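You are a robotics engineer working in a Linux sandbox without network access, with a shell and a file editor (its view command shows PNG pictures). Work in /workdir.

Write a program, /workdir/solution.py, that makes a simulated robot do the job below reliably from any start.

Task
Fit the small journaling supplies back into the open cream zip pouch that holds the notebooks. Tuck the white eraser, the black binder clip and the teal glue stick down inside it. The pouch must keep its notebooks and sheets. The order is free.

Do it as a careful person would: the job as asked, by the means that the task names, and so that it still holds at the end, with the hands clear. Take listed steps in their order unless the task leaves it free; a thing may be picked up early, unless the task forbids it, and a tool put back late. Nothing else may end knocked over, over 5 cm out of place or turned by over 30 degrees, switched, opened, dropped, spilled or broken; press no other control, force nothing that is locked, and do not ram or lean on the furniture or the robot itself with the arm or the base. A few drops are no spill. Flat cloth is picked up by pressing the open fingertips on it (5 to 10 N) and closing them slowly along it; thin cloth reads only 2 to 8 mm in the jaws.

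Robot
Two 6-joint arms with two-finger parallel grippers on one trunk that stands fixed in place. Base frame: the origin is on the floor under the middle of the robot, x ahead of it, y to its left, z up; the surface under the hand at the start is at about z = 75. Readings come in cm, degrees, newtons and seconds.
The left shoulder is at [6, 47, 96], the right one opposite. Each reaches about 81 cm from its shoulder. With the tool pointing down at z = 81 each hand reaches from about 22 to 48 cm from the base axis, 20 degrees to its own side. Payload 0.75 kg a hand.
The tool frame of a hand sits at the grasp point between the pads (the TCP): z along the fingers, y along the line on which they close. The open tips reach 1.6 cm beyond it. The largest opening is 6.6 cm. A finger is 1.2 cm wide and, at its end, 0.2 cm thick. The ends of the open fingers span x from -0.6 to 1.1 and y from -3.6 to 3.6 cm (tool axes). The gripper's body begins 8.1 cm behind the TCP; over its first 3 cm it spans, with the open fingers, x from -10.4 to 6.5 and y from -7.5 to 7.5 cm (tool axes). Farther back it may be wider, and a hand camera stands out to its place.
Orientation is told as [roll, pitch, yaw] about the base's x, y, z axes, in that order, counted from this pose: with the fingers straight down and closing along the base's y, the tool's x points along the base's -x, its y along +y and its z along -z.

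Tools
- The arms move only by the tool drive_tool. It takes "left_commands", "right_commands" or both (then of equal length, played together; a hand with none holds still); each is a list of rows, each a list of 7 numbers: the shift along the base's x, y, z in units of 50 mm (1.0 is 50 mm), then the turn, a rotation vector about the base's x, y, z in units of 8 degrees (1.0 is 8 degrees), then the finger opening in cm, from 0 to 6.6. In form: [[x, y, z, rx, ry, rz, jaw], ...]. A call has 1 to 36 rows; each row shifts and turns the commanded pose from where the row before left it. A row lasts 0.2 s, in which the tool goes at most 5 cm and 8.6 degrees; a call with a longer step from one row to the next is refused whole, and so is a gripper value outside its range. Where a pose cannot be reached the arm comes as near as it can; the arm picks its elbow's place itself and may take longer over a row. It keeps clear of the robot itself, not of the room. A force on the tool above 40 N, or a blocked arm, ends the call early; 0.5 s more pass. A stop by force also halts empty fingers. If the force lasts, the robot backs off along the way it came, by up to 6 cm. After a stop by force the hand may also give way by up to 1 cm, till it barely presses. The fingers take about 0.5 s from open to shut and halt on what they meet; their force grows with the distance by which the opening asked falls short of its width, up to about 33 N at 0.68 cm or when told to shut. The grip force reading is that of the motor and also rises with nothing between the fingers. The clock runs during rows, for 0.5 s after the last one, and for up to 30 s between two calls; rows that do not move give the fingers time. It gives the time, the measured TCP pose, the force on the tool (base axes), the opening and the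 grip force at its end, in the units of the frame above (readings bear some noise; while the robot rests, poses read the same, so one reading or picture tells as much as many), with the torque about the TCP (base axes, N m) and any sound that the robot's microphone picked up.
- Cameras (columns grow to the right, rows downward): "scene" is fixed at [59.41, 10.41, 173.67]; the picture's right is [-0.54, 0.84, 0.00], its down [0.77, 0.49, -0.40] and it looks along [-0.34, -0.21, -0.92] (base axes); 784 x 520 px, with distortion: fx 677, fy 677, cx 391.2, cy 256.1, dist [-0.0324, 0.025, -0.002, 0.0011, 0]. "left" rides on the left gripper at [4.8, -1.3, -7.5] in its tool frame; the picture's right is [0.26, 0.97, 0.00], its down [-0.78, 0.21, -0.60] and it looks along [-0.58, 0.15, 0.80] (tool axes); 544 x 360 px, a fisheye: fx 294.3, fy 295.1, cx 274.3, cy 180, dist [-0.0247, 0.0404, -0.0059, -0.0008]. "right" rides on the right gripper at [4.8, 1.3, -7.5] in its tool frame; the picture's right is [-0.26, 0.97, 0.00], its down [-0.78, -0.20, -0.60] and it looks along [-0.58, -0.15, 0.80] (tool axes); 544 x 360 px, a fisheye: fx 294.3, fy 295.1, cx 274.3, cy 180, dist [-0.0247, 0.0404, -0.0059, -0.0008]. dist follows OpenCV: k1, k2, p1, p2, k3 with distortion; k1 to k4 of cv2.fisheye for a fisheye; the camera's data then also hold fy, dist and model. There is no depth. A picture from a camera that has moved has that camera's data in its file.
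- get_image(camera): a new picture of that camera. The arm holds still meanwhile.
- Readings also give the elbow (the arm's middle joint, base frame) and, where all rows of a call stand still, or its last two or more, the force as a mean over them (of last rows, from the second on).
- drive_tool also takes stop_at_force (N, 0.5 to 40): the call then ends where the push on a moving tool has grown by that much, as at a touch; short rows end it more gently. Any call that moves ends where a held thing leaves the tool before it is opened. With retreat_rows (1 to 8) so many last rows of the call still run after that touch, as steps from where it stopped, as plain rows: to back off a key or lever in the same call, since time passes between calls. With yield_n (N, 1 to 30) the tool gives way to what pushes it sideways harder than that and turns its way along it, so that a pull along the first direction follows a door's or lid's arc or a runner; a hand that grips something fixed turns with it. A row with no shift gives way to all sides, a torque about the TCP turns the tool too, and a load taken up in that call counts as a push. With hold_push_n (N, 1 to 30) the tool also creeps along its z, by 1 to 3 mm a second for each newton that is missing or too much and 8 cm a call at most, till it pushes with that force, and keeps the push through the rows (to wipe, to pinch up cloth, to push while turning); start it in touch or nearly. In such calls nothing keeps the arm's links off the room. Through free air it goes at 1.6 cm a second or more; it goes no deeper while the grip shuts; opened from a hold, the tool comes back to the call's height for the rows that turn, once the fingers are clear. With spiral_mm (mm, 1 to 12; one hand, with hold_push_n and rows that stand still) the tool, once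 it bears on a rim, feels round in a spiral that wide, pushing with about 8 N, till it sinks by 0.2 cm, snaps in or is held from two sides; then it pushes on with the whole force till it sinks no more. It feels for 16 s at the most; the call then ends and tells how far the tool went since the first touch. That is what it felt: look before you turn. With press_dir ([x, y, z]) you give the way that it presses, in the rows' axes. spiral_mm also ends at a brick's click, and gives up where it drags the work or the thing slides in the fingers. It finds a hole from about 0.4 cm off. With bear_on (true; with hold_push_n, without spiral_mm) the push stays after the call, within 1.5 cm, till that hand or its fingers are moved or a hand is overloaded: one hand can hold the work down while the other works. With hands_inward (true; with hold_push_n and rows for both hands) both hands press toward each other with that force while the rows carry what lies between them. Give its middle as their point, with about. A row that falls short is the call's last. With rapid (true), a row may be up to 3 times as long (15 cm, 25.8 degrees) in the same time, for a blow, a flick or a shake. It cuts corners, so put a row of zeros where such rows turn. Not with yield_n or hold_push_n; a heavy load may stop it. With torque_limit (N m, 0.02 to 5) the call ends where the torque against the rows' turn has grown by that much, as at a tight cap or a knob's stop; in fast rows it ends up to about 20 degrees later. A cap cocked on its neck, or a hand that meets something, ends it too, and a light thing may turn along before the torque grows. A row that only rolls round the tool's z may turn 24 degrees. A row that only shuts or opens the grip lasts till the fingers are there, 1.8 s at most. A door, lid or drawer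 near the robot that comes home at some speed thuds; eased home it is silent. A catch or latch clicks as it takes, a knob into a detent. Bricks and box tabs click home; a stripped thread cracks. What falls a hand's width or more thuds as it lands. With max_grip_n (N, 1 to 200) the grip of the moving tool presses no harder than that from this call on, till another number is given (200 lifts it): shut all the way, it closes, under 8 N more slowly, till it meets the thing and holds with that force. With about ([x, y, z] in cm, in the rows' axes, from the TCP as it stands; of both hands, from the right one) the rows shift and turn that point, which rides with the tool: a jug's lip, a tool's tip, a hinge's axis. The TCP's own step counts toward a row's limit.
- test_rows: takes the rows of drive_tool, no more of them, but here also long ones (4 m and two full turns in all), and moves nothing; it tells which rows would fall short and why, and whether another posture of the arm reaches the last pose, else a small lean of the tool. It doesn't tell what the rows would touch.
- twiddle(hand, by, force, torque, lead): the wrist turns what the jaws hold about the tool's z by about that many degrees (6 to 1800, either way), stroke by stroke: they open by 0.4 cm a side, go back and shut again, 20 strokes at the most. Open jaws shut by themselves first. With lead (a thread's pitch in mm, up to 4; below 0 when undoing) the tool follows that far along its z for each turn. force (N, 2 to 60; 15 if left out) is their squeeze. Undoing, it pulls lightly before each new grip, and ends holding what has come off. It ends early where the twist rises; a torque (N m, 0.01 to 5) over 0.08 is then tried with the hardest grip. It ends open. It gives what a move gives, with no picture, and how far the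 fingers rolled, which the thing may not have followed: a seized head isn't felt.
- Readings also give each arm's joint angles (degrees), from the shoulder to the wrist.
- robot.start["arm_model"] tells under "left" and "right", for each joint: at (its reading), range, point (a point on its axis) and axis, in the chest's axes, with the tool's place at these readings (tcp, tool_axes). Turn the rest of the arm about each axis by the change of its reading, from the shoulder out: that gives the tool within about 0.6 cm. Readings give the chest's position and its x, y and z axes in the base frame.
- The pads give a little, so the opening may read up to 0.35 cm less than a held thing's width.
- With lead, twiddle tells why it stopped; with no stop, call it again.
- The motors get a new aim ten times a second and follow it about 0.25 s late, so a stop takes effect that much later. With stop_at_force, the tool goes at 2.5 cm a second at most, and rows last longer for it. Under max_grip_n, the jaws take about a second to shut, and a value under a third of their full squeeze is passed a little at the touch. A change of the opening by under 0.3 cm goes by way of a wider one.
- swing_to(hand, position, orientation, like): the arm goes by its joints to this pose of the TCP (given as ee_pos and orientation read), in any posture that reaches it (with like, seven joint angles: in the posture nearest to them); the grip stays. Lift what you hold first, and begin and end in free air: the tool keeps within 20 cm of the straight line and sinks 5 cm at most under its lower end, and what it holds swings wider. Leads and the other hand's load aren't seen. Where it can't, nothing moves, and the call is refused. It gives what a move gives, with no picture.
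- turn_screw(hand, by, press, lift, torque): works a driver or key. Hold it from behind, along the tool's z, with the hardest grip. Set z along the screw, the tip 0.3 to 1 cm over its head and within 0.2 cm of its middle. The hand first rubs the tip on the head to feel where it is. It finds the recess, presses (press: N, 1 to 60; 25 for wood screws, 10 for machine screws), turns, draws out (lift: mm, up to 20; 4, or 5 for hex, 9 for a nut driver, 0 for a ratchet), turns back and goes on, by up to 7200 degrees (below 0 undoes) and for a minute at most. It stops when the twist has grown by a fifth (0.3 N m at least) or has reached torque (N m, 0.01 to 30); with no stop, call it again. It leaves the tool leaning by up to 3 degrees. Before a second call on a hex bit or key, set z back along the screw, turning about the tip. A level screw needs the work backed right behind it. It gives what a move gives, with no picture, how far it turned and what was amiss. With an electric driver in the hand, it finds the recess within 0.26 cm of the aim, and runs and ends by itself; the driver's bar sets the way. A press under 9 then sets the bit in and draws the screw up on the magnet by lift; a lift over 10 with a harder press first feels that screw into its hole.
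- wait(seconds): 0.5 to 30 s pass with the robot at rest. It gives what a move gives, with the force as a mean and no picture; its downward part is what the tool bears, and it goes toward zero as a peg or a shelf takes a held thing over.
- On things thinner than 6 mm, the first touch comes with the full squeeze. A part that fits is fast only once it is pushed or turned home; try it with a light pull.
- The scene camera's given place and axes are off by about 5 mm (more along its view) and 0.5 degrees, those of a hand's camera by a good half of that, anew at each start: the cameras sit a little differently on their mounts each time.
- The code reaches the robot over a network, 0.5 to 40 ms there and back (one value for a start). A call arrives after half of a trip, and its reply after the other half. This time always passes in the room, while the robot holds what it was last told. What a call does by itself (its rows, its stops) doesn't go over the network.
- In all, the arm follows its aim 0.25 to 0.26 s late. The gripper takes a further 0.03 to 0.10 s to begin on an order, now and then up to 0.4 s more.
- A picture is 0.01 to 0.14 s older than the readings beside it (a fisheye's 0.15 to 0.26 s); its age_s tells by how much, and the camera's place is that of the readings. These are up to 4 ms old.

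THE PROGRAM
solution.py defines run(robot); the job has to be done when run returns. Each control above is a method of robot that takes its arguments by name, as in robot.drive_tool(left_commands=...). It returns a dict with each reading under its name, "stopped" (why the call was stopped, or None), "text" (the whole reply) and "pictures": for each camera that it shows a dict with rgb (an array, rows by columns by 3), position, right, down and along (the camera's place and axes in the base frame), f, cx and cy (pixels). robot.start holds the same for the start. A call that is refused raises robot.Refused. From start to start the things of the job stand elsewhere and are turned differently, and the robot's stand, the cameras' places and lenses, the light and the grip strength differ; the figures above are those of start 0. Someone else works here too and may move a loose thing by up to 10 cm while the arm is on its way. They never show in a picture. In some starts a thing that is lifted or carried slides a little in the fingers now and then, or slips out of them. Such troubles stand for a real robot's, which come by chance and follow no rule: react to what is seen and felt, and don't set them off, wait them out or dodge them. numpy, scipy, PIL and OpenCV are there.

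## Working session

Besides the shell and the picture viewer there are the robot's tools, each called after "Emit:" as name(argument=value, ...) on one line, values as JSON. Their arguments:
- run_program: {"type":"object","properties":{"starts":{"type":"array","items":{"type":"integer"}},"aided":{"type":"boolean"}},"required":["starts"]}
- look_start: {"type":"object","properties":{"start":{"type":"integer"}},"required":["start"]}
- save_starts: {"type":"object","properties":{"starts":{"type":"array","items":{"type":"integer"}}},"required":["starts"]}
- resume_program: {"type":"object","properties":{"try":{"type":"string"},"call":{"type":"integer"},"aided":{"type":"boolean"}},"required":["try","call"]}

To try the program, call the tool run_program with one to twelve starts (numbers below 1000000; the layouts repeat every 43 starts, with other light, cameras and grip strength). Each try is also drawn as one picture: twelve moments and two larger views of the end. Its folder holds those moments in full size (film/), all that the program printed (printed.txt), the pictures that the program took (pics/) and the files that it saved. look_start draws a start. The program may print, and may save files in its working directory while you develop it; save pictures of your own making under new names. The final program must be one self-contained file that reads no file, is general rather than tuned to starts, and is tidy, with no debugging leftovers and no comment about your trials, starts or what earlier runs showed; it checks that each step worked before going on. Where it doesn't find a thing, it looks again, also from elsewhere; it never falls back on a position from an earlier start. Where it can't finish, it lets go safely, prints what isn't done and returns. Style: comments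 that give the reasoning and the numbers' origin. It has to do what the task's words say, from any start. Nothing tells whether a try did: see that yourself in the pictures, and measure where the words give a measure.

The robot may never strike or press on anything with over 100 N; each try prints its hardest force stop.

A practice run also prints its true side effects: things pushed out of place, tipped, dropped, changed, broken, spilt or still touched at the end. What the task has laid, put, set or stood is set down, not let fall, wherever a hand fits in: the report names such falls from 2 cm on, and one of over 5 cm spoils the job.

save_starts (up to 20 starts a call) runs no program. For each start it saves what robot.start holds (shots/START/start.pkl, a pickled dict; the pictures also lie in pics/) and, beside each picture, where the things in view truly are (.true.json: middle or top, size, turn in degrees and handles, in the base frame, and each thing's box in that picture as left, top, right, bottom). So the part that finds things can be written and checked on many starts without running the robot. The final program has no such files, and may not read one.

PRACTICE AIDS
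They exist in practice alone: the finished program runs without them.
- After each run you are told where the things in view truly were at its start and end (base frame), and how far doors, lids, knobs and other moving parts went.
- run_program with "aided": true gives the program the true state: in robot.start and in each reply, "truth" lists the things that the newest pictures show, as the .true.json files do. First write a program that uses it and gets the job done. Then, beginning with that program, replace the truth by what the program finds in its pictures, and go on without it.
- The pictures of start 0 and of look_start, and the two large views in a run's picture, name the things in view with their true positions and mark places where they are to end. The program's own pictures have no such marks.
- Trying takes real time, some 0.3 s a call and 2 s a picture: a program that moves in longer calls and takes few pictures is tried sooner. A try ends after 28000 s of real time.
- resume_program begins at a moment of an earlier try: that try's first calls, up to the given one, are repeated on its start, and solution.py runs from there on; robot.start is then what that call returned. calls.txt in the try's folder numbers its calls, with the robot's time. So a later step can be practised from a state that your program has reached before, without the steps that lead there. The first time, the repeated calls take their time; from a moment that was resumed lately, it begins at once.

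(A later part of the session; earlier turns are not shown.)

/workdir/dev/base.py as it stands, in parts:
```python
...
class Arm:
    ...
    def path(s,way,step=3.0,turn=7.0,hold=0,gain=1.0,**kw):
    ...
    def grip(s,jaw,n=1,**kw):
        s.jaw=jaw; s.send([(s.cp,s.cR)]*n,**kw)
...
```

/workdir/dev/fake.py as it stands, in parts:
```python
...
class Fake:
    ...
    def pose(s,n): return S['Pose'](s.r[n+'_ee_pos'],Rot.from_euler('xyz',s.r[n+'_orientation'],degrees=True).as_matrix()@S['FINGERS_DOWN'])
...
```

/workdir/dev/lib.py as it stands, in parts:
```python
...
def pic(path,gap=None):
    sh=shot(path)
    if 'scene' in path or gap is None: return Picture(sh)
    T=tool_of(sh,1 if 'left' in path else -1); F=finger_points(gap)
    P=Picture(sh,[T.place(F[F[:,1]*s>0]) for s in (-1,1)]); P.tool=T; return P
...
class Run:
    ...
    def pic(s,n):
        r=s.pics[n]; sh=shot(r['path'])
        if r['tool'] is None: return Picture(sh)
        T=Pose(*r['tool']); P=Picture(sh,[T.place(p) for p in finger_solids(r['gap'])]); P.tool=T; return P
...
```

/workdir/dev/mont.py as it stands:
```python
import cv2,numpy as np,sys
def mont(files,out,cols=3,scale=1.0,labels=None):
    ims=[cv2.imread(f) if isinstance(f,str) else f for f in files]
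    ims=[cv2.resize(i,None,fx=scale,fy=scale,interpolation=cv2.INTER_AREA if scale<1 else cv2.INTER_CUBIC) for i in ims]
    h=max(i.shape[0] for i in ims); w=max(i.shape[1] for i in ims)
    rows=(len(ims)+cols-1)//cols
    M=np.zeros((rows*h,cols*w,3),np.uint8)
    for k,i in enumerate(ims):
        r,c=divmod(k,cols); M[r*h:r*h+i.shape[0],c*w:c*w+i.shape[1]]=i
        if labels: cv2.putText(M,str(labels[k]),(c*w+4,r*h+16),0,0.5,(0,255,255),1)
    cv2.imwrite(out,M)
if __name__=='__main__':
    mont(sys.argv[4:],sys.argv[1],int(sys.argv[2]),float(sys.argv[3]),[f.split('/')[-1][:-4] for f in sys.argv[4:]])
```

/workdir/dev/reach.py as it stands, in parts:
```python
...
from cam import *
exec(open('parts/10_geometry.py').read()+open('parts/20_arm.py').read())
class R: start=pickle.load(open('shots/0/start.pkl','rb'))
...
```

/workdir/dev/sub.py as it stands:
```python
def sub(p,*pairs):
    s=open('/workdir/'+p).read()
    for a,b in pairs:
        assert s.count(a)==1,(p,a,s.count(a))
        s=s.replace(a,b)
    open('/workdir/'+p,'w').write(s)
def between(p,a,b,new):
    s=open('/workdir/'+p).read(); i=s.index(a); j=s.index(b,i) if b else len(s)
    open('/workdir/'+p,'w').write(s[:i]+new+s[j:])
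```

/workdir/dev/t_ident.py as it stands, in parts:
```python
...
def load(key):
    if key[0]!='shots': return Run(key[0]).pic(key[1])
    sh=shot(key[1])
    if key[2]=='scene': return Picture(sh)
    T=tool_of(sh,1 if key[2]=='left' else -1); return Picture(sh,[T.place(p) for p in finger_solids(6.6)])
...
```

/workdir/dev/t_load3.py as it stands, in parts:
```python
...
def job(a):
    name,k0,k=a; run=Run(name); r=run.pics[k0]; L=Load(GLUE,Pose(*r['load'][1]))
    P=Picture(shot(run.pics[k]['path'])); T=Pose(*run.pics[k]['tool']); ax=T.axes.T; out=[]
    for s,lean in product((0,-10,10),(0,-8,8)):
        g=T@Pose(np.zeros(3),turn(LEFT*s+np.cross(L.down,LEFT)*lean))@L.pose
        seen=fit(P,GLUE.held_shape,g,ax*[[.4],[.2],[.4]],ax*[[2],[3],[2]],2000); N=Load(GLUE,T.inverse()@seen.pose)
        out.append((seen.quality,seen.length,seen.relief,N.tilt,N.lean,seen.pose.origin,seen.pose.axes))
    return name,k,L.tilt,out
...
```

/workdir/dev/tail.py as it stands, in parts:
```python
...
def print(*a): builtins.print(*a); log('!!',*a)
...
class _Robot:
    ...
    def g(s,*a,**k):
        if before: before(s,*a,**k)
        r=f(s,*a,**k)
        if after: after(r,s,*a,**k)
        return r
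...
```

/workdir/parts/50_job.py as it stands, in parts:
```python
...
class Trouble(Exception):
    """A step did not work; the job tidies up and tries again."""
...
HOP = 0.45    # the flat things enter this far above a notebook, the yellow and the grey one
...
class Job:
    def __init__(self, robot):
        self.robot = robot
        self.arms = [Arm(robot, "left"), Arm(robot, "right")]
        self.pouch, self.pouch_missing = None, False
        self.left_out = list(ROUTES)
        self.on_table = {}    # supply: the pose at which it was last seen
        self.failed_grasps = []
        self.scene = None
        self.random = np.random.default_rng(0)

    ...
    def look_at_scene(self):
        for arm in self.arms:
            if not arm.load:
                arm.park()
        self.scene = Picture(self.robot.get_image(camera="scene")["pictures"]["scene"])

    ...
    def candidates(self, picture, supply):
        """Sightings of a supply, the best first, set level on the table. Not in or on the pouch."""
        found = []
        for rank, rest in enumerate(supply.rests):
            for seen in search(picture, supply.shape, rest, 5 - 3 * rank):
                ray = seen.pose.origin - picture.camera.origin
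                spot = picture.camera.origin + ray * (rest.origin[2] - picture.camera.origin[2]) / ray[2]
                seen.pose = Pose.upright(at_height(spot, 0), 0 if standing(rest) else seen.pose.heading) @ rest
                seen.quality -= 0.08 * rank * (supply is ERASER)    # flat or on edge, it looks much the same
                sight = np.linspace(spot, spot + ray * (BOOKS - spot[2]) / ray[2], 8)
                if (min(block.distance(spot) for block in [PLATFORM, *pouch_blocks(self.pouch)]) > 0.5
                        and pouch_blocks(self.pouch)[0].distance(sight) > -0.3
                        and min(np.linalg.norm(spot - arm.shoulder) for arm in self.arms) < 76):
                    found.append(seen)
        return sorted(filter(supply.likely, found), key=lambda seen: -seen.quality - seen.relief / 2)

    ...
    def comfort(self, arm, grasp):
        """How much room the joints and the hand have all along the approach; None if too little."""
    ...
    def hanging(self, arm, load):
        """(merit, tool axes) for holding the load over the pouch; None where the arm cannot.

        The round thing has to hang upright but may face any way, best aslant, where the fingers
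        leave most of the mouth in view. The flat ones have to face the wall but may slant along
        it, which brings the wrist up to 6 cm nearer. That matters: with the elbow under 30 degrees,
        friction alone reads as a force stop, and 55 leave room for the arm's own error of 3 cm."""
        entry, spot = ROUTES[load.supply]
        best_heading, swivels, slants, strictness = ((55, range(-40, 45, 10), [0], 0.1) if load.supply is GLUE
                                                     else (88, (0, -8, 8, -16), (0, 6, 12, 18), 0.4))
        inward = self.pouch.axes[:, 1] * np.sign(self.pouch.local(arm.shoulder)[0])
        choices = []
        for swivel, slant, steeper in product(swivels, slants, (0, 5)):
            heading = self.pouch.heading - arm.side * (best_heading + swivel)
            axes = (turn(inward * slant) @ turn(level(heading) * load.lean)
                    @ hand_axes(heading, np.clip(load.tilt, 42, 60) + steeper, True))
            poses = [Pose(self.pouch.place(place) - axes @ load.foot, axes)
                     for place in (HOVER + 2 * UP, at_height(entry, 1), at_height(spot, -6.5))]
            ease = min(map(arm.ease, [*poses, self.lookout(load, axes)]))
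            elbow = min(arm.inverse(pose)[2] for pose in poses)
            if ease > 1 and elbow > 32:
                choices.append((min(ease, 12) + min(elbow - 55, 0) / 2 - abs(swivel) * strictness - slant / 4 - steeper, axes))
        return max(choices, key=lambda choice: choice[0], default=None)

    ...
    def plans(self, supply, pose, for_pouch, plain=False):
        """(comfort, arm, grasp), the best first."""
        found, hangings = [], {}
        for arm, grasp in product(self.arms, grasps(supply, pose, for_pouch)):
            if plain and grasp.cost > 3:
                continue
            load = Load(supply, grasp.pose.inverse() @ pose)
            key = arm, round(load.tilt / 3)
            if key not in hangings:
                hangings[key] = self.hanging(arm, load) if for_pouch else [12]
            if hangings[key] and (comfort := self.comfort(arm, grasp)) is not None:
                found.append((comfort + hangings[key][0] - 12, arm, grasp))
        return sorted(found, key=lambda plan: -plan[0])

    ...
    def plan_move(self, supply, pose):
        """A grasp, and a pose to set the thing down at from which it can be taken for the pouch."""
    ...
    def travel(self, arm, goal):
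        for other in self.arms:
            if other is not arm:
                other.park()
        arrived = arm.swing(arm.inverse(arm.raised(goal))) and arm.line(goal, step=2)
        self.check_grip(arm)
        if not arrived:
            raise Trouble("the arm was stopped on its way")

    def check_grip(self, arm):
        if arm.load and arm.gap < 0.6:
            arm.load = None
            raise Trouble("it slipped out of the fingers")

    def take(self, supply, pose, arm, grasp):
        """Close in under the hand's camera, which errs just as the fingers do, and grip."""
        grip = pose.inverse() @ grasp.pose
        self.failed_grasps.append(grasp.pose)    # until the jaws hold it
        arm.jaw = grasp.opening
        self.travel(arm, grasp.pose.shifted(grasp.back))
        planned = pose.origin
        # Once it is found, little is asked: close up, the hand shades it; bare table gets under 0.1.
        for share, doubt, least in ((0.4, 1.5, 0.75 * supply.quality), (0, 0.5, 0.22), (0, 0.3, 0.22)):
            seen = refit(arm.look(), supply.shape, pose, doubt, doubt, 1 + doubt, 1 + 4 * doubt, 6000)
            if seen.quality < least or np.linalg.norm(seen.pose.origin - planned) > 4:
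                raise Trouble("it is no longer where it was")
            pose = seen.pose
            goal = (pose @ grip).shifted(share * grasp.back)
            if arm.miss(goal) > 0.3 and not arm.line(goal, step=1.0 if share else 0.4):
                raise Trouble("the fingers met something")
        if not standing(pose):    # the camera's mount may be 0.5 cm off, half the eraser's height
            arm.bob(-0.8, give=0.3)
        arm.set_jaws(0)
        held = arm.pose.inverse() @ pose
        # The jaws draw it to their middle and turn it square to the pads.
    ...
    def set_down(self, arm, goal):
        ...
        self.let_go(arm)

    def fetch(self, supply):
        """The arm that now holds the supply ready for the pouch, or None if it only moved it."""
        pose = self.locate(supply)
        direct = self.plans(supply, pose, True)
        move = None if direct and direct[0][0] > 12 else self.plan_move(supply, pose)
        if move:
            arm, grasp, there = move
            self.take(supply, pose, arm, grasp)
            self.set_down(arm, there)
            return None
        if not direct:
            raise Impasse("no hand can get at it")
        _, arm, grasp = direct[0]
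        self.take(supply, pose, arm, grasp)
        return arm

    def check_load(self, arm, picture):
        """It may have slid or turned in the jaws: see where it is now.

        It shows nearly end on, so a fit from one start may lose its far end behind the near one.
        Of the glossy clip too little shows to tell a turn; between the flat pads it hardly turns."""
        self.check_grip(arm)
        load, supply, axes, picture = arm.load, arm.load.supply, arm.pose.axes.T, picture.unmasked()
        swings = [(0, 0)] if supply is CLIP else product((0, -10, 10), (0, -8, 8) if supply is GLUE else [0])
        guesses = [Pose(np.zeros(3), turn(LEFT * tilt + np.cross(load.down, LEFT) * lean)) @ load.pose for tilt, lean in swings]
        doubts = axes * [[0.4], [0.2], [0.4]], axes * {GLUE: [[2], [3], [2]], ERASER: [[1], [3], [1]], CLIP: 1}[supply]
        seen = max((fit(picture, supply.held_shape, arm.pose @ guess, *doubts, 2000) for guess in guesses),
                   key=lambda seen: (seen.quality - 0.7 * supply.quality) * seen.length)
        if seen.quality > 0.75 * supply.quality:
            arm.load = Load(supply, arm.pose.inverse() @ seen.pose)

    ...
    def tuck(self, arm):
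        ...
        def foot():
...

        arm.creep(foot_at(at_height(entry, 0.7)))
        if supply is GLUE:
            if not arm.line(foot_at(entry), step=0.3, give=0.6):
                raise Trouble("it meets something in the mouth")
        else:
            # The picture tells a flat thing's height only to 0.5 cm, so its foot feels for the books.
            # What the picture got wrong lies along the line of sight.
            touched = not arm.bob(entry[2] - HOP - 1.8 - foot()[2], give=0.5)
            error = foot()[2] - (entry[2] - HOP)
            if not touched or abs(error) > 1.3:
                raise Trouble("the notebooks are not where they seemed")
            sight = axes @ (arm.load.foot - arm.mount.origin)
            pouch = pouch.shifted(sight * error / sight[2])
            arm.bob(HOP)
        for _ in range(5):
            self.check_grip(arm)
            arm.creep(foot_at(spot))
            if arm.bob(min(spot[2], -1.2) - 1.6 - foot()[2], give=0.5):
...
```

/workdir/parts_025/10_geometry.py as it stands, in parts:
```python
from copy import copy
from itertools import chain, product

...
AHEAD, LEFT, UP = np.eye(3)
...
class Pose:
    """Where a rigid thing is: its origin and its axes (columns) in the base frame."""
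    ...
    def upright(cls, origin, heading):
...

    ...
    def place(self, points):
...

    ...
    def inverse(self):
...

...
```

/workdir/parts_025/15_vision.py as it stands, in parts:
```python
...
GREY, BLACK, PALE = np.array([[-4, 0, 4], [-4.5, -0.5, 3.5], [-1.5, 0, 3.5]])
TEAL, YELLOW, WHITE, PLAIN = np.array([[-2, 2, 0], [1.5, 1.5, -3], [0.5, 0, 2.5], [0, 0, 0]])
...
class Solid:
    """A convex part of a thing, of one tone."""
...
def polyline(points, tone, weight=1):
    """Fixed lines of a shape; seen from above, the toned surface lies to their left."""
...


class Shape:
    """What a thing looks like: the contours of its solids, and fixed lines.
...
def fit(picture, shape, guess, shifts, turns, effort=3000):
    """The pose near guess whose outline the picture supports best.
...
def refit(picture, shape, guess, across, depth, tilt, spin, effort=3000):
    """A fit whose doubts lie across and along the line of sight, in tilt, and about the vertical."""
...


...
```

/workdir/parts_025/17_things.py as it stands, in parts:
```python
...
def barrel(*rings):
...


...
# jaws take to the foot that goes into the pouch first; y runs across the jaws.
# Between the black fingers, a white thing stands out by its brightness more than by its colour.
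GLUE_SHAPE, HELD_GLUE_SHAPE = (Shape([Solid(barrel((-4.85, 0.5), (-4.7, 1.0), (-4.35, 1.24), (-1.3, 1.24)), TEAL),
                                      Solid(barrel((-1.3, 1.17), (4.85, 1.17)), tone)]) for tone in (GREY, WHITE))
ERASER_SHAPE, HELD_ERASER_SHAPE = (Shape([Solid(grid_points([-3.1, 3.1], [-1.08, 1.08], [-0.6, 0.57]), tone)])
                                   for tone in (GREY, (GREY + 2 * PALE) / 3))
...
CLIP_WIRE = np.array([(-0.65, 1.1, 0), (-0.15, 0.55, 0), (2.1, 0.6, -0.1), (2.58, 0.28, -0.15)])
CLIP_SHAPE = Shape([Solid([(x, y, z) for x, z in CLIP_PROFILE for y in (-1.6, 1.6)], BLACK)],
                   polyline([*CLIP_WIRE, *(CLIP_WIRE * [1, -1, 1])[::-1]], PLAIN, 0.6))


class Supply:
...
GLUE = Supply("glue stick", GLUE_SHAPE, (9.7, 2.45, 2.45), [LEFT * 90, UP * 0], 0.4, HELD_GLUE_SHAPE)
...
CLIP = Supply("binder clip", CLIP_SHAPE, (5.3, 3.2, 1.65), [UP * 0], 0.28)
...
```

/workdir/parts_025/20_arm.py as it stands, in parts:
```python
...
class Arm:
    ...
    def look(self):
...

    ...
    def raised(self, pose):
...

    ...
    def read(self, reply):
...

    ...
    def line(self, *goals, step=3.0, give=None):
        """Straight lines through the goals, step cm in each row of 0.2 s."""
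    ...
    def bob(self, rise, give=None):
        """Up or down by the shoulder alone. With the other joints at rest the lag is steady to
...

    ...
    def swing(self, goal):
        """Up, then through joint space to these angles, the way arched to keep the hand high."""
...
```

```bash
cd /workdir && python - <<'EOF'
exec(open('/workdir/dev/sub.py').read())
sub('parts/17_things.py',
('''# Between the black fingers, a white thing stands out by its brightness more than by its colour.
GLUE_SHAPE, HELD_GLUE_SHAPE = (Shape([Solid(barrel((-4.85, 0.5), (-4.7, 1.0), (-4.35, 1.24), (-1.3, 1.24)), TEAL),
                                      Solid(barrel((-1.3, 1.17), (4.85, 1.17)), tone)]) for tone in (GREY, WHITE))
''','''# Between the black fingers, a white thing stands out by its brightness more than by its colour,
# and the cap's lit dome stands out from its shaded side.
DOME = (-4.85, 0.5), (-4.7, 1.0), (-4.35, 1.24)
GLUE_SHAPE = Shape([Solid(barrel(*DOME, (-1.3, 1.24)), TEAL), Solid(barrel((-1.3, 1.17), (4.85, 1.17)), GREY)])
HELD_GLUE_SHAPE = Shape([Solid(barrel(*DOME), TEAL), Solid(barrel((-4.35, 1.15), (-1.3, 1.24)), TEAL),
                         Solid(barrel((-1.3, 1.17), (4.85, 1.17)), WHITE)])
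'''))
EOF
time OMP_NUM_THREADS=1 python dev/t_load3.py | cut -c1-160
```

```text
21_start1 020 t50 0.61 3.0 r0.32 t50/0 | 0.47 1.9 r0.13 t54/5 | 0.55 1.8 r0.68 t37/-1 | 0.46 1.6 r0.55 t48/-5 | 0.34 0.6 r0.00 t59/-9
21_start1 024 t50 0.62 2.9 r0.27 t48/0 | 0.65 2.5 r0.68 t39/-2 | 0.54 2.1 r0.71 t47/-6 | 0.41 1.4 r0.01 t58/5 | 0.40 1.1 r0.13 t54/-7
21_start10 037 t50 0.65 2.3 r0.72 t40/7 | 0.61 2.2 r0.73 t37/2 | 0.47 1.7 r0.41 t48/5 | 0.38 1.1 r0.00 t59/-2 | 0.33 0.5 r0.00 t61/7
21_start10 041 t50 0.59 2.9 r0.26 t50/2 | 0.59 2.3 r0.74 t38/2 | 0.47 1.8 r0.14 t49/-4 | 0.42 1.5 r0.00 t56/1 | 0.39 1.3 r0.00 t56/-6
21_start11 023 t50 0.58 2.8 r0.27 t50/2 | 0.57 1.9 r0.61 t40/9 | 0.38 1.1 r0.00 t57/-5 | 0.37 0.8 r0.31 t37/-7 | 0.27 -0.1 r0.00 t59/7
21_start11 027 t50 0.59 2.9 r0.18 t51/2 | 0.60 1.9 r0.64 t40/8 | 0.42 1.6 r0.00 t57/-5 | 0.44 1.3 r0.55 t41/-4 | 0.39 1.1 r0.00 t57/6
21_start13 021 t50 0.61 3.0 r0.15 t50/1 | 0.58 2.8 r0.23 t50/1 | 0.49 1.8 r0.28 t47/-0 | 0.36 1.0 r0.00 t55/-6 | 0.36 0.8 r0.08 t54/8
21_start13 025 t50 0.59 2.8 r0.15 t50/1 | 0.57 2.7 r0.18 t50/1 | 0.67 2.2 r0.75 t38/8 | 0.42 1.3 r0.28 t42/-6 | 0.34 0.8 r0.00 t56/-7
21_start4 020 t50 0.59 2.7 r0.38 t50/4 | 0.61 2.3 r0.59 t39/2 | 0.50 1.7 r0.64 t37/-4 | 0.39 1.1 r0.00 t58/8 | 0.37 1.0 r0.00 t58/-8
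21_start4 024 t50 0.59 2.8 r0.27 t50/4 | 0.57 2.6 r0.30 t50/5 | 0.56 1.8 r0.67 t39/9 | 0.47 1.7 r0.19 t47/-6 | 0.38 1.1 r0.00 t59/-5
21_start5 022 t50 0.67 3.7 r0.37 t50/-1 | 0.66 3.6 r0.39 t50/-1 | 0.66 2.4 r0.65 t41/-7 | 0.48 1.8 r0.26 t45/5 | 0.37 1.0 r0.03 t57/-7
21_start5 026 t50 0.65 3.5 r0.38 t50/-1 | 0.62 3.1 r0.42 t50/-2 | 0.66 2.7 r0.67 t37/-1 | 0.49 2.0 r0.30 t43/5 | 0.44 1.7 r0.21 t50/6
21_start6 019 t50 0.60 3.0 r0.24 t50/-0 | 0.62 2.1 r0.71 t40/8 | 0.46 1.6 r0.48 t47/5 | 0.39 1.0 r0.27 t41/-8 | 0.31 0.3 r0.00 t60/7
21_start6 023 t50 0.61 3.1 r0.17 t50/-0 | 0.59 2.0 r0.73 t36/1 | 0.48 1.8 r0.14 t54/3 | 0.45 1.7 r0.03 t55/-1 | 0.43 1.4 r0.19 t44/-8
21_start8 020 t50 0.58 2.8 r0.22 t50/-0 | 0.62 2.2 r0.69 t39/2 | 0.52 1.8 r0.71 t37/-4 | 0.41 1.4 r0.02 t55/-6 | 0.36 0.8 r0.03 t57/8
21_start8 024 t50 0.58 2.7 r0.23 t51/0 | 0.62 2.2 r0.73 t41/9 | 0.54 2.0 r0.74 t40/-3 | 0.47 1.7 r0.23 t48/-5 | 0.36 0.8 r0.08 t57/7
22_start1 020 t50 0.64 3.1 r0.50 t49/-1 | 0.59 2.3 r0.72 t45/-8 | 0.51 2.2 r0.29 t52/3 | 0.47 1.8 r0.11 t55/4 | 0.42 1.3 r0.22 t55/-6
22_start1 024 t50 0.60 2.7 r0.45 t49/-0 | 0.57 2.3 r0.72 t47/-6 | 0.50 2.1 r0.27 t52/3 | 0.43 1.6 r0.06 t55/7 | 0.44 1.3 r0.56 t38/7
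22_start15 023 t50 0.62 3.0 r0.26 t50/3 | 0.63 2.3 r0.71 t41/9 | 0.46 2.0 r0.05 t58/-4 | 0.46 1.7 r0.16 t50/-4 | 0.36 0.9 r0.00 t59/6
22_start15 027 t50 0.61 3.0 r0.19 t50/3 | 0.60 2.9 r0.24 t50/3 | 0.48 2.2 r0.00 t58/-4 | 0.47 1.8 r0.12 t50/-4 | 0.45 1.3 r0.66 t37/-6
22_start17 028 t50 0.58 2.9 r0.13 t49/-3 | 0.50 2.2 r0.12 t50/-4 | 0.56 1.8 r0.72 t36/1 | 0.39 1.3 r0.00 t59/-3 | 0.29 0.1 r0.00 t59/6
22_start17 032 t50 0.58 2.9 r0.08 t49/-2 | 0.59 2.1 r0.71 t35/1 | 0.42 1.6 r0.00 t58/-4 | 0.39 1.3 r0.00 t60/-5 | 0.40 1.1 r0.14 t52/6
22_start18 025 t50 0.62 3.1 r0.48 t50/2 | 0.67 2.5 r0.71 t41/3 | 0.62 2.3 r0.67 t41/12 | 0.50 2.1 r0.12 t51/-5 | 0.38 1.0 r0.00 t58/9
22_start18 043 t50 0.51 2.6 r0.19 t60/-4 | 0.51 1.6 r0.52 t41/9 | 0.43 1.5 r0.23 t57/2 | 0.41 1.4 r0.26 t58/2 | 0.32 0.4 r0.21 t59/7
22_start18 061 t50 0.51 2.6 r0.12 t59/-4 | 0.50 1.5 r0.60 t41/9 | 0.42 1.4 r0.28 t56/2 | 0.39 0.9 r0.28 t43/-4 | 0.33 0.4 r0.35 t51/7
22_start19 020 t50 0.61 3.1 r0.28 t49/-1 | 0.56 2.0 r0.68 t36/1 | 0.47 1.5 r0.68 t45/6 | 0.38 1.1 r0.00 t57/-1 | 0.33 0.5 r0.12 t55/8
22_start19 024 t50 0.62 3.1 r0.10 t48/-0 | 0.64 2.4 r0.71 t37/2 | 0.50 1.8 r0.72 t44/6 | 0.41 1.5 r0.00 t57/-0 | 0.42 1.3 r0.11 t54/5
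22_start4 019 t50 0.56 2.4 r0.58 t50/3 | 0.45 1.7 r0.03 t56/-6 | 0.48 1.5 r0.74 t46/8 | 0.50 1.5 r0.73 t43/10 | 0.39 1.1 r0.14 t57/2
22_start4 023 t50 0.58 2.6 r0.49 t50/3 | 0.60 2.2 r0.75 t42/0 | 0.55 2.0 r0.74 t38/-4 | 0.48 1.8 r0.29 t54/5 | 0.41 1.4 r0.00 t60/-7
22_start5 021 t50 0.65 3.5 r0.33 t50/0 | 0.66 2.5 r0.72 t35/-1 | 0.53 2.2 r0.45 t49/-4 | 0.45 1.8 r0.10 t54/7 | 0.36 0.8 r0.07 t56/-7
22_start5 025 t50 0.65 3.4 r0.36 t50/-0 | 0.63 3.2 r0.31 t49/1 | 0.57 2.5 r0.51 t49/-3 | 0.45 1.8 r0.05 t55/8 | 0.42 1.3 r0.27 t54/-6
22_start8 021 t50 0.54 2.5 r0.30 t50/0 | 0.57 2.0 r0.67 t40/8 | 0.47 1.6 r0.67 t44/7 | 0.38 1.1 r0.03 t58/2 | 0.35 0.7 r0.00 t57/8
22_start8 025 t50 0.56 2.5 r0.19 t50/0 | 0.60 2.1 r0.71 t37/2 | 0.52 1.8 r0.72 t38/-3 | 0.47 1.5 r0.71 t44/7 | 0.29 0.1 r0.00 t60/8
24_start15 028 t50 0.59 2.9 r0.09 t50/-0 | 0.58 2.8 r0.16 t50/-0 | 0.63 2.2 r0.70 t35/2 | 0.47 1.6 r0.58 t45/6 | 0.37 1.1 r0.00 t57/-7
24_start18 025 t49 0.61 3.0 r0.57 t48/3 | 0.66 2.6 r0.71 t41/4 | 0.59 2.5 r0.70 t39/-3 | 0.48 2.1 r0.03 t54/-5 | 0.39 1.1 r0.05 t56/11
24_start18 094 t52 0.59 2.7 r0.44 t51/-5 | 0.58 2.6 r0.28 t52/-6 | 0.58 1.5 r0.67 t36/3 | 0.33 0.4 r0.22 t54/7 | 0.29 0.1 r0.05 t60/2
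24_start4 023 t51 0.61 2.8 r0.51 t50/4 | 0.59 2.6 r0.53 t51/5 | 0.62 2.3 r0.73 t43/9 | 0.53 2.0 r0.45 t46/-4 | 0.39 1.3 r0.00 t61/-7
24_start4 092 t52 0.61 2.9 r0.31 t52/-3 | 0.58 2.6 r0.27 t52/-3 | 0.46 1.3 r0.47 t43/-0 | 0.40 1.0 r0.10 t43/5 | 0.31 0.4 r-0.01 t61/-10
25_start16 024 t50 0.58 2.7 r0.45 t50/3 | 0.63 2.3 r0.71 t40/2 | 0.52 2.0 r0.59 t46/-3 | 0.57 1.9 r0.69 t40/11 | 0.34 0.6 r0.03 t56/9
25_start20 024 t50 0.55 2.5 r0.32 t49/1 | 0.59 1.9 r0.68 t39/7 | 0.46 1.7 r0.41 t52/7 | 0.43 1.5 r0.25 t52/7 | 0.38 1.1 r0.00 t59/2
25_start21 025 t50 0.58 2.7 r0.33 t51/3 | 0.57 2.3 r0.76 t39/-3 | 0.60 2.1 r0.74 t40/10 | 0.49 1.8 r0.46 t47/-3 | 0.41 1.4 r0.06 t57/-4
25_start21 047 t50 0.60 3.0 r0.29 t51/1 | 0.54 2.1 r0.76 t42/-3 | 0.58 2.0 r0.74 t41/10 | 0.52 1.9 r0.74 t44/9 | 0.41 1.3 r0.04 t57/-4
25_start21 242 t51 0.61 3.0 r0.52 t51/2 | 0.68 2.8 r0.75 t38/-2 | 0.60 2.4 r0.73 t44/9 | 0.53 2.2 r0.32 t50/-3 | 0.40 1.1 r0.37 t54/8
25_start23 035 t50 0.60 2.9 r0.26 t51/1 | 0.69 2.6 r0.77 t42/7 | 0.59 2.3 r0.77 t45/9 | 0.48 1.9 r0.18 t49/-5 | 0.38 1.1 r0.00 t57/-5
25_start23 044 t50 0.60 3.0 r0.28 t51/1 | 0.68 2.5 r0.77 t42/7 | 0.54 2.1 r0.76 t41/-3 | 0.37 1.0 r0.00 t61/2 | 0.36 0.9 r0.00 t56/-6
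25_start23 125 t53 0.62 3.2 r0.29 t50/-0 | 0.58 2.8 r0.23 t50/-1 | 0.43 1.6 r0.12 t53/-6 | 0.41 1.4 r-0.00 t58/-6 | 0.27 -0.1 r-0.03 t59/8
25_start24 024 t50 0.61 3.1 r0.35 t49/3 | 0.61 3.0 r0.38 t49/4 | 0.62 2.4 r0.73 t40/2 | 0.45 1.7 r0.11 t49/-5 | 0.40 1.5 r0.03 t60/-7
25_start27 024 t50 0.60 2.9 r0.36 t50/1 | 0.62 2.1 r0.73 t41/8 | 0.48 1.8 r0.15 t49/-5 | 0.43 1.5 r0.00 t56/-5 | 0.42 1.4 r0.14 t55/7
25_start29 038 t50 0.60 3.0 r0.11 t51/-2 | 0.57 1.8 r0.72 t40/8 | 0.43 1.6 r0.00 t59/-1 | 0.41 1.4 r0.00 t54/-7 | 0.37 0.9 r0.04 t55/7
25_start29 054 t50 0.62 3.3 r0.14 t51/-2 | 0.51 1.9 r0.41 t44/-1 | 0.43 1.5 r0.02 t55/5 | 0.42 1.5 r0.02 t54/-6 | 0.39 1.0 r0.20 t42/-8
25_start41 021 t50 0.55 2.5 r0.13 t50/3 | 0.61 2.2 r0.74 t38/2 | 0.51 2.1 r0.16 t47/-4 | 0.46 1.7 r0.15 t50/7 | 0.38 1.0 r0.02 t55/9
real	0m12.987s
user	0m23.086s
sys	0m0.276s
```

```bash
cd /workdir && diff -r parts parts_025 | grep -c '^[<>]'; grep -n "DOME\|def hanging\|hanging_axes" parts/*.py dev/tail.py; python - <<'EOF'
exec(open('/workdir/dev/sub.py').read())
sub('dev/t_load3.py',("product((0,-10,10),(0,-8,8))","product(range(-10,11,5),range(-8,9,4))"),
("[:9:2]","[:12:3]"))
EOF
OMP_NUM_THREADS=1 python dev/t_load3.py > /tmp/o.txt; awk '{print $1,$2,$3,$4,$5,$7}' /tmp/o.txt | paste - - - | column -t
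```

```text
55
parts/17_things.py:13:DOME = (-4.85, 0.5), (-4.7, 1.0), (-4.35, 1.24)
parts/17_things.py:14:GLUE_SHAPE = Shape([Solid(barrel(*DOME, (-1.3, 1.24)), TEAL), Solid(barrel((-1.3, 1.17), (4.85, 1.17)), GREY)])
parts/17_things.py:15:HELD_GLUE_SHAPE = Shape([Solid(barrel(*DOME), TEAL), Solid(barrel((-4.35, 1.15), (-1.3, 1.24)), TEAL),
parts/50_job.py:216:    def hanging(self, arm, load):bash: column: command not found
```

```bash
cd /workdir && awk '{print $1,$2,$3,$4,$5,$7}' /tmp/o.txt | paste - - -
```

```text
21_start1 020 t50 0.61 3.0 t50/1	21_start1 024 t50 0.63 3.0 t48/-0	21_start10 037 t50 0.54 2.4 t50/-1
21_start10 041 t50 0.60 2.9 t50/2	21_start11 023 t50 0.58 2.8 t50/3	21_start11 027 t50 0.59 2.9 t50/2
21_start13 021 t50 0.61 3.1 t50/1	21_start13 025 t50 0.60 3.0 t50/0	21_start4 020 t50 0.59 2.8 t50/4
21_start4 024 t50 0.59 2.8 t50/4	21_start5 022 t50 0.67 3.7 t50/-1	21_start5 026 t50 0.65 3.5 t50/-1
21_start6 019 t50 0.60 3.0 t50/-1	21_start6 023 t50 0.61 3.1 t50/-0	21_start8 020 t50 0.59 2.8 t50/-0
21_start8 024 t50 0.58 2.7 t51/0	22_start1 020 t50 0.64 3.1 t50/-1	22_start1 024 t50 0.63 3.0 t49/-0
22_start15 023 t50 0.62 3.0 t50/3	22_start15 027 t50 0.62 3.0 t50/3	22_start17 028 t50 0.58 2.9 t49/-3
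22_start17 032 t50 0.59 3.0 t49/-2	22_start18 025 t50 0.62 3.1 t50/2	22_start18 043 t50 0.51 2.6 t60/-4
22_start18 061 t50 0.51 2.6 t59/-4	22_start19 020 t50 0.61 3.1 t49/-1	22_start19 024 t50 0.62 3.2 t49/-1
22_start4 019 t50 0.56 2.4 t50/3	22_start4 023 t50 0.59 2.6 t50/3	22_start5 021 t50 0.65 3.5 t50/0
22_start5 025 t50 0.66 3.5 t50/0	22_start8 021 t50 0.56 2.5 t50/-0	22_start8 025 t50 0.56 2.5 t50/0
24_start15 028 t50 0.61 3.1 t50/-0	24_start18 025 t49 0.61 3.0 t48/3	24_start18 094 t52 0.59 2.9 t52/-5
24_start4 023 t51 0.61 2.8 t50/4	24_start4 092 t52 0.61 2.9 t52/-3	25_start16 024 t50 0.58 2.7 t50/3
25_start20 024 t50 0.56 2.6 t50/2	25_start21 025 t50 0.58 2.7 t50/2	25_start21 047 t50 0.61 3.0 t51/1
25_start21 242 t51 0.61 3.0 t51/2	25_start23 035 t50 0.60 3.0 t51/1	25_start23 044 t50 0.62 3.1 t51/1
25_start23 125 t53 0.63 3.2 t50/0	25_start24 024 t50 0.62 3.1 t49/4	25_start27 024 t50 0.60 2.9 t50/1
25_start29 038 t50 0.60 3.0 t51/-1	25_start29 054 t50 0.62 3.3 t51/-2	25_start41 021 t50 0.55 2.6 t50/3
```

```bash
cd /workdir && cat > /tmp/flip.py <<'EOF'
exec(open('/workdir/dev/lib.py').read())
import os
for d in sorted(glob.glob('/workdir/runs/02[1245]*')):
    run=Run(os.path.basename(d))
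    for f in run.fits:
        if f['name']=='binder clip' and (f['who']=='take' and np.linalg.norm(f['shifts'][0])>1.2 or f['who']=='sharpened'):
            P=run.pic(f['pic']); g=Pose(*f['guess']); g2=g@Pose.upright([-3.3,0,0],180)
            if f['who']=='take': a,b=(refit(P,CLIP_SHAPE,x,1.5,1.5,2.5,7,6000) for x in (g,g2))
            else: a,b=(fit(P,CLIP_SHAPE,x,np.diag([1.4,1.4,.1]),[3*UP]) for x in (g,g2))
            print(run.name[1:],f['pic'],f'{a.quality:.2f} {b.quality:.2f}', '<<<' if b.quality>a.quality-0.03 else '',end=' | ')
    print()
EOF
OMP_NUM_THREADS=1 python /tmp/flip.py | sed 's/[0-9]*_start[0-9]* \([0-9]*\)_/\1/2g' | cut -c1-420
```

```text
21_start1 076_scene 0.29 0.23  | 226scene 0.30 0.23  | 232right 0.62 0.41  | 
21_start10 003_scene 0.29 0.24  | 157scene 0.34 0.24  | 172right 0.39 0.30  | 192scene 0.34 0.31  | 204right 0.71 0.49  | 
21_start11 230_scene 0.42 0.35  | 236left 0.47 0.43  | 257scene 0.21 0.20 <<< | 264right 0.70 0.50  | 
21_start13 003_scene 0.31 0.35 <<< | 159scene 0.35 0.32  | 165right 0.34 0.36 <<< | 186scene 0.40 0.34  | 192right 0.71 0.54  | 
21_start4 003_scene 0.19 0.23 <<< | 074scene 0.22 0.28 <<< | 079scene 0.29 0.24  | 087scene 0.31 0.23  | 092scene 0.31 0.24  | 140scene 0.24 0.31 <<< | 172scene 0.30 0.24  | 177scene 0.31 0.25  | 
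21_start5 131_scene 0.29 0.23  | 137right 0.42 0.25  | 158scene 0.35 0.33 <<< | 164right 0.68 0.53  | 169scene 0.35 0.30  | 175right 0.68 0.47  | 
21_start6 097_scene 0.34 0.23  | 152scene 0.34 0.22  | 161right 0.62 0.44  | 
21_start8 003_scene 0.09 0.06  | 084scene 0.30 0.38 <<< | 089scene 0.40 0.30  | 094scene 0.41 0.32  | 099scene 0.41 0.32  | 109scene 0.29 0.38 <<< | 114scene 0.40 0.32  | 119scene 0.39 0.31  | 125right 0.35 0.31  | 146scene 0.35 0.30  | 
22_start1 194_scene 0.29 0.23  | 200right 0.64 0.42  | 
22_start15 003_scene 0.39 0.28  | 
22_start17 219_scene 0.31 0.28  | 240right 0.39 0.32  | 261scene 0.30 0.27 <<< | 279right 0.60 0.47  | 
22_start18 003_scene 0.10 0.10 <<< | 150scene 0.42 0.38  | 161right 0.69 0.55  | 
22_start19 123_scene 0.26 0.17  | 333scene 0.25 0.17  | 375left 0.44 0.48 <<< | 395scene 0.33 0.30  | 401left 0.51 0.39  | 
22_start4 003_scene 0.25 0.21  | 071scene 0.21 0.29 <<< | 087scene 0.24 0.29 <<< | 206scene 0.31 0.25  | 212left 0.51 0.49 <<< | 234scene 0.39 0.28  | 240left 0.69 0.46  | 
22_start5 150_scene 0.30 0.22  | 156right 0.40 0.24  | 176scene 0.34 0.33 <<< | 182right 0.68 0.48  | 
22_start8 003_scene 0.08 0.08 <<< | 105scene 0.40 0.29  | 184scene 0.41 0.31  | 190right 0.36 0.33  | 211scene 0.39 0.35  | 217right 0.69 0.48  | 
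24_start15 003_scene 0.39 0.28  | 158scene 0.39 0.29  | 164right 0.65 0.49  | 
24_start18 003_scene 0.13 0.10 <<< | 
24_start4 003_scene 0.24 0.31 <<< | 070scene 0.32 0.23  | 277scene 0.31 0.25  | 284left 0.55 0.50  | 307scene 0.36 0.25  | 313left 0.67 0.45  | 
25_start16 201_scene 0.37 0.28  | 207right 0.58 0.41  | 
25_start20 003_scene 0.00 0.00 <<< | 178scene 0.43 0.39  | 187right 0.59 0.45  | 
25_start21 109_scene 0.36 0.35 <<< | 115right 0.58 0.41  | 
25_start23 336_scene 0.43 0.35  | 343right 0.74 0.55  | 
25_start24 073_scene 0.37 0.44 <<< | 170scene 0.42 0.37  | 176right 0.69 0.50  | 
25_start27 219_scene 0.39 0.30  | 225right 0.68 0.47  | 
25_start29 121_scene 0.40 0.38 <<< | 127right 0.32 0.30 <<< | 132scene 0.39 0.39 <<< | 138right 0.59 0.43  | 141scene 0.38 0.38 <<< | 147right 0.58 0.38  | 150scene 0.40 0.38 <<< | 156right 0.42 0.40 <<< | 183scene 0.42 0.39  | 189right 0.60 0.37  | 192scene 0.42 0.38  | 198right 0.58 0.44  | 201scene 0.39 0.42 <<< | 211scene 0.42 0.38  | 217right 0.44 0.41 <<< | 244scene 0.40 0.32  | 250right 0.54 0.37  | 253scene 0
25_start41 003_scene 0.27 0.35 <<< | 160scene 0.36 0.28  | 167right 0.65 0.47  | 193scene 0.32 0.26  | 200left 0.65 0.44  | 
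```

```bash
cd /workdir && python - <<'EOF'
exec(open('/workdir/dev/sub.py').read())
sub('parts/50_job.py',
('''        arrived = arm.swing(arm.inverse(arm.raised(goal))) and arm.line(goal, step=2)
        self.check_grip(arm)
''','''        arrived = any(arm.swing(arm.inverse(arm.raised(goal))) for _ in range(3)) and arm.line(goal, step=2)
        self.check_grip(arm)
'''),
('''        planned = pose.origin
''','''        planned = pose.origin
'''),
('''            seen = refit(arm.look(), supply.shape, pose, doubt, doubt, 1 + doubt, 1 + 4 * doubt, 6000)
            if seen.quality < least or np.linalg.norm(seen.pose.origin - planned) > 4:
                raise Trouble("it is no longer where it was")
''','''            picture, doubts = arm.look(), (doubt, doubt, 1 + doubt, 1 + 4 * doubt, 6000)
            seen = refit(picture, supply.shape, pose, *doubts)
            # With the wrist 8 degrees off, a thing shows 5 cm from its place.
            if seen.quality < least or np.linalg.norm(seen.pose.origin - planned) > 6.5:
                raise Trouble("it is no longer where it was")
            if supply is CLIP and share and grip.axes[0, 2] > 0.4:    # from behind, its handles show plainly
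                if refit(picture, supply.shape, seen.pose @ CLIP_REVERSED, *doubts).quality > seen.quality - 0.05:
                    raise Trouble("it may lie the other way round")
'''),
('''        swings = [(0, 0)] if supply is CLIP else product((0, -10, 10), (0, -8, 8) if supply is GLUE else [0])
''','''        swings = [(0, 0)] if supply is CLIP else product(range(-10, 11, 5), range(-8, 9, 4) if supply is GLUE else [0])
'''),
('''            touched = not arm.bob(entry[2] - HOP - 1.8 - foot()[2], give=0.5)
''','''            touched = not arm.bob(entry[2] - HOP - 2.2 - foot()[2], give=0.5)
'''),
('''abs(error) > 1.3:''','''abs(error) > 1.5:'''),
('''        for arm in self.arms:
            if arm.load:
                self.set_down(arm, arm.source)
''','''        for arm, _ in product(self.arms, range(3)):
            if arm.load:
                with suppress(Trouble, self.robot.Refused):
                    self.set_down(arm, arm.source)
'''),
('''        friction alone reads as a force stop, and 55 leave room for the arm's own error of 3 cm."""''',
'''        friction alone reads as a force stop, and the wrist's error grows well before that."""'''),
('min(elbow - 55, 0) / 2','min(elbow - 52, 0) / 2'),
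('elbow > 32','elbow > 35'),
)
sub('parts/10_geometry.py',('from copy import copy\n','from contextlib import suppress\nfrom copy import copy\n'))
sub('parts/17_things.py',('''                   polyline([*CLIP_WIRE, *(CLIP_WIRE * [1, -1, 1])[::-1]], PLAIN, 0.6))
''','''                   polyline([*CLIP_WIRE, *(CLIP_WIRE * [1, -1, 1])[::-1]], PLAIN, 0.6))
CLIP_REVERSED = Pose.upright([-3.3, 0, 0], 180)    # with the body in the same place
'''))
EOF
sh build.sh && cd dev && time OMP_NUM_THREADS=1 python t_plan.py
```

```text
 0 | gl r  33 c0 | er r  11 c8 move r 28 c2 18cm 23s | bi r  35 c0
 1 | gl r  30 c3 | er -        move l 10 c17 17cm 22s | bi r  27 c0
 2 | gl l  32 c3 | er -        move l 13 c17 10cm 24s | bi r  21 c3
 3 | gl l  33 c0 | er r  35 c0 | bi r  24 c0
 4 | gl l  28 c0 | er r  20 c7 | bi -        move l 20 c3 11cm 17s
 5 | gl r  34 c0 | er r  21 c7 | bi -        move r 30 c5 14cm 19s
 6 | gl l  33 c0 | er l  -1 c3 move l 25 c3 7cm 25s | bi r  28 c7
 7 | gl l  32 c3 | er r  26 c0 | bi r  31 c0
 8 | gl l  32 c3 | er -        move r 34 c1 19cm 29s | bi -        move r 32 c3 8cm 25s
 9 | gl l  34 c0 | er l  17 c7 | bi r  35 c0
10 | gl l  34 c0 | er r  32 c0 | bi -        move r 27 c3 8cm 17s
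11 | gl l  32 c3 | er r   6 c10 move l 35 c0 0cm 26s | bi -        move l 33 c2 7cm 25s
12 | gl l  32 c3 | er r  24 c0 | bi l   4 c0 move r 9 c17 10cm 19s
13 | gl r  33 c0 | er r  30 c0 | bi -        move r 31 c3 25cm 22s
14 | gl l  33 c0 | er r  33 c0 | bi r  35 c0
15 | gl l  32 c3 | er r  26 c0 | bi r  31 c0
16 | gl l  34 c0 | er r  24 c3 | bi r  19 c7
17 | gl l  32 c3 | er r  22 c0 | bi -        move r 30 c2 14cm 20s
18 | gl l  32 c3 | er -        move l 32 c3 17cm 21s | bi r  30 c0
19 | gl l  35 c0 | er l  20 c0 | bi -        move l 32 c3 33cm 24s
20 | gl l  32 c3 | er -        move l 35 c0 14cm 24s | bi r  24 c3
21 | gl r  28 c0 | er r  22 c0 | bi r  10 c7 move r 32 c3 10cm 21s
22 | gl l  33 c0 | er r  22 c7 | bi l  21 c0
23 | gl r  33 c0 | er -        move l 35 c0 15cm 18s | bi r  34 c0
24 | gl r  33 c0 | er r  22 c7 | bi r  34 c0
25 | gl l  35 c0 | er l  20 c0 | bi l  18 c7
26 | gl l  33 c0 | er l  35 c0 | bi -        move r 31 c3 21cm 21s
27 | gl l  32 c3 | er r  24 c0 | bi r  22 c10
28 | gl l  34 c0 | er l  30 c0 | bi -        move r 31 c3 3cm 24s
29 | gl r  26 c3 | er r  13 c0 | bi -        move r 33 c2 13cm 22s
30 | gl l  32 c3 | er -        move l 34 c1 3cm 24s | bi r  31 c0
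31 | gl l  33 c0 | er r  28 c7 | bi r  19 c7
32 | gl r  30 c3 | er r  22 c0 | bi r  27 c0
33 | gl r  30 c0 | er r  26 c3 | bi -        move r 33 c2 13cm 22s
34 | gl l  33 c0 | er l   8 c0 move l 35 c0 3cm 24s | bi l   7 c7 move r 30 c5 11cm 18s
35 | gl l  33 c0 | er l  35 c0 | bi l  15 c10
36 | gl l  35 c0 | er l  20 c0 | bi l  26 c0
37 | gl l  24 c3 | er r  30 c0 | bi r  29 c0
38 | gl -        move l 35 c0 27cm 1s | er -        move l 35 c0 15cm 19s | bi r  27 c0
39 | gl l  32 c3 | er r  23 c0 | bi -        move r 32 c3 11cm 20s
40 | gl r  30 c3 | er r   6 c10 move l 35 c0 0cm 25s | bi r  27 c0
41 | gl l  34 c0 | er l  35 c0 | bi -        move r 18 c10 16cm 17s
42 | gl l  33 c0 | er r   8 c10 move r 35 c0 10cm 26s | bi r  28 c0
real	5m50.479s
user	11m23.934s
sys	0m0.447s
```

```bash
cd /workdir && python - <<'EOF'
exec(open('/workdir/dev/sub.py').read())
sub('parts/50_job.py',
('''        found, hangings = [], {}
''','''        found = []
'''),
('''            key = arm, round(load.tilt / 3)
            if key not in hangings:
                hangings[key] = self.hanging(arm, load) if for_pouch else [12]
            if hangings[key] and (comfort := self.comfort(arm, grasp)) is not None:
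                found.append((comfort + hangings[key][0] - 12, arm, grasp))
''','''            key = self.pouch, arm, supply, round(load.tilt / 3)
            if for_pouch and key not in self.hangings:
                self.hangings[key] = self.hanging(arm, load)
            hanging = self.hangings[key] if for_pouch else [0]
            if hanging and (comfort := self.comfort(arm, grasp)) is not None:
                found.append((comfort + hanging[0], arm, grasp))
'''),
('''        self.failed_grasps = []
''','''        self.failed_grasps = []
        self.hangings = {}    # kept, since they take long to work out
'''),
('''choices.append((min(ease, 12) + min(elbow - 52, 0) / 2 - abs(swivel) * strictness - slant / 4 - steeper, axes))''',
'''choices.append((min(ease - 12, 0) + min(elbow - 52, 0) / 2 - abs(swivel) * strictness - slant / 4 - steeper, axes))'''),
('''"""(merit, tool axes) for holding''','''"""(merit up to 0, tool axes) for holding'''))
EOF
sh build.sh && cd dev && time OMP_NUM_THREADS=1 python t_plan.py | awk 'NR%3==1'
```

```text
 0 | gl r  33 c0 | er r  11 c8 move r 28 c2 18cm 2s | bi r  35 c0
 3 | gl l  33 c0 | er r  35 c0 | bi r  24 c0
 6 | gl l  33 c0 | er l  -1 c3 move l 25 c3 7cm 3s | bi r  28 c7
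 9 | gl l  34 c0 | er l  17 c7 | bi r  35 c0
12 | gl l  32 c3 | er r  24 c0 | bi l   4 c0 move r 9 c17 10cm 1s
15 | gl l  32 c3 | er r  26 c0 | bi r  31 c0
18 | gl l  32 c3 | er -        move l 32 c3 17cm 2s | bi r  30 c0
21 | gl r  28 c0 | er r  22 c0 | bi r  10 c7 move r 32 c3 10cm 1s
24 | gl r  33 c0 | er r  22 c7 | bi r  34 c0
27 | gl l  32 c3 | er r  24 c0 | bi r  22 c10
30 | gl l  32 c3 | er -        move l 34 c1 3cm 2s | bi r  31 c0
33 | gl r  30 c0 | er r  26 c3 | bi -        move r 33 c2 13cm 1s
36 | gl l  35 c0 | er l  20 c0 | bi l  26 c0
39 | gl l  32 c3 | er r  23 c0 | bi -        move r 32 c3 11cm 1s
42 | gl l  33 c0 | er r   8 c10 move r 35 c0 10cm 3s | bi r  28 c0
real	0m29.889s
user	0m57.807s
sys	0m0.473s
```

```bash
cd /workdir && python - <<'EOF'
exec(open('/workdir/dev/sub.py').read())
sub('parts/50_job.py',
('''        move = None if direct and direct[0][0] > 12 else self.plan_move(supply, pose)
        if move:
            arm, grasp, there = move
            self.take(supply, pose, arm, grasp)
            self.set_down(arm, there)
''','''        good_enough = 12 - 10 * self.moved.count(supply)    # of 35 for the most comfortable grasp
        move = None if direct and direct[0][0] > good_enough else self.plan_move(supply, pose)
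        if move:
            arm, grasp, there = move
            self.take(supply, pose, arm, grasp)
            self.set_down(arm, there)
            self.moved.append(supply)
'''),
('''        self.failed_grasps = []
''','''        self.failed_grasps, self.moved = [], []
'''))
EOF
sh build.sh
```

```text
(no output)
```

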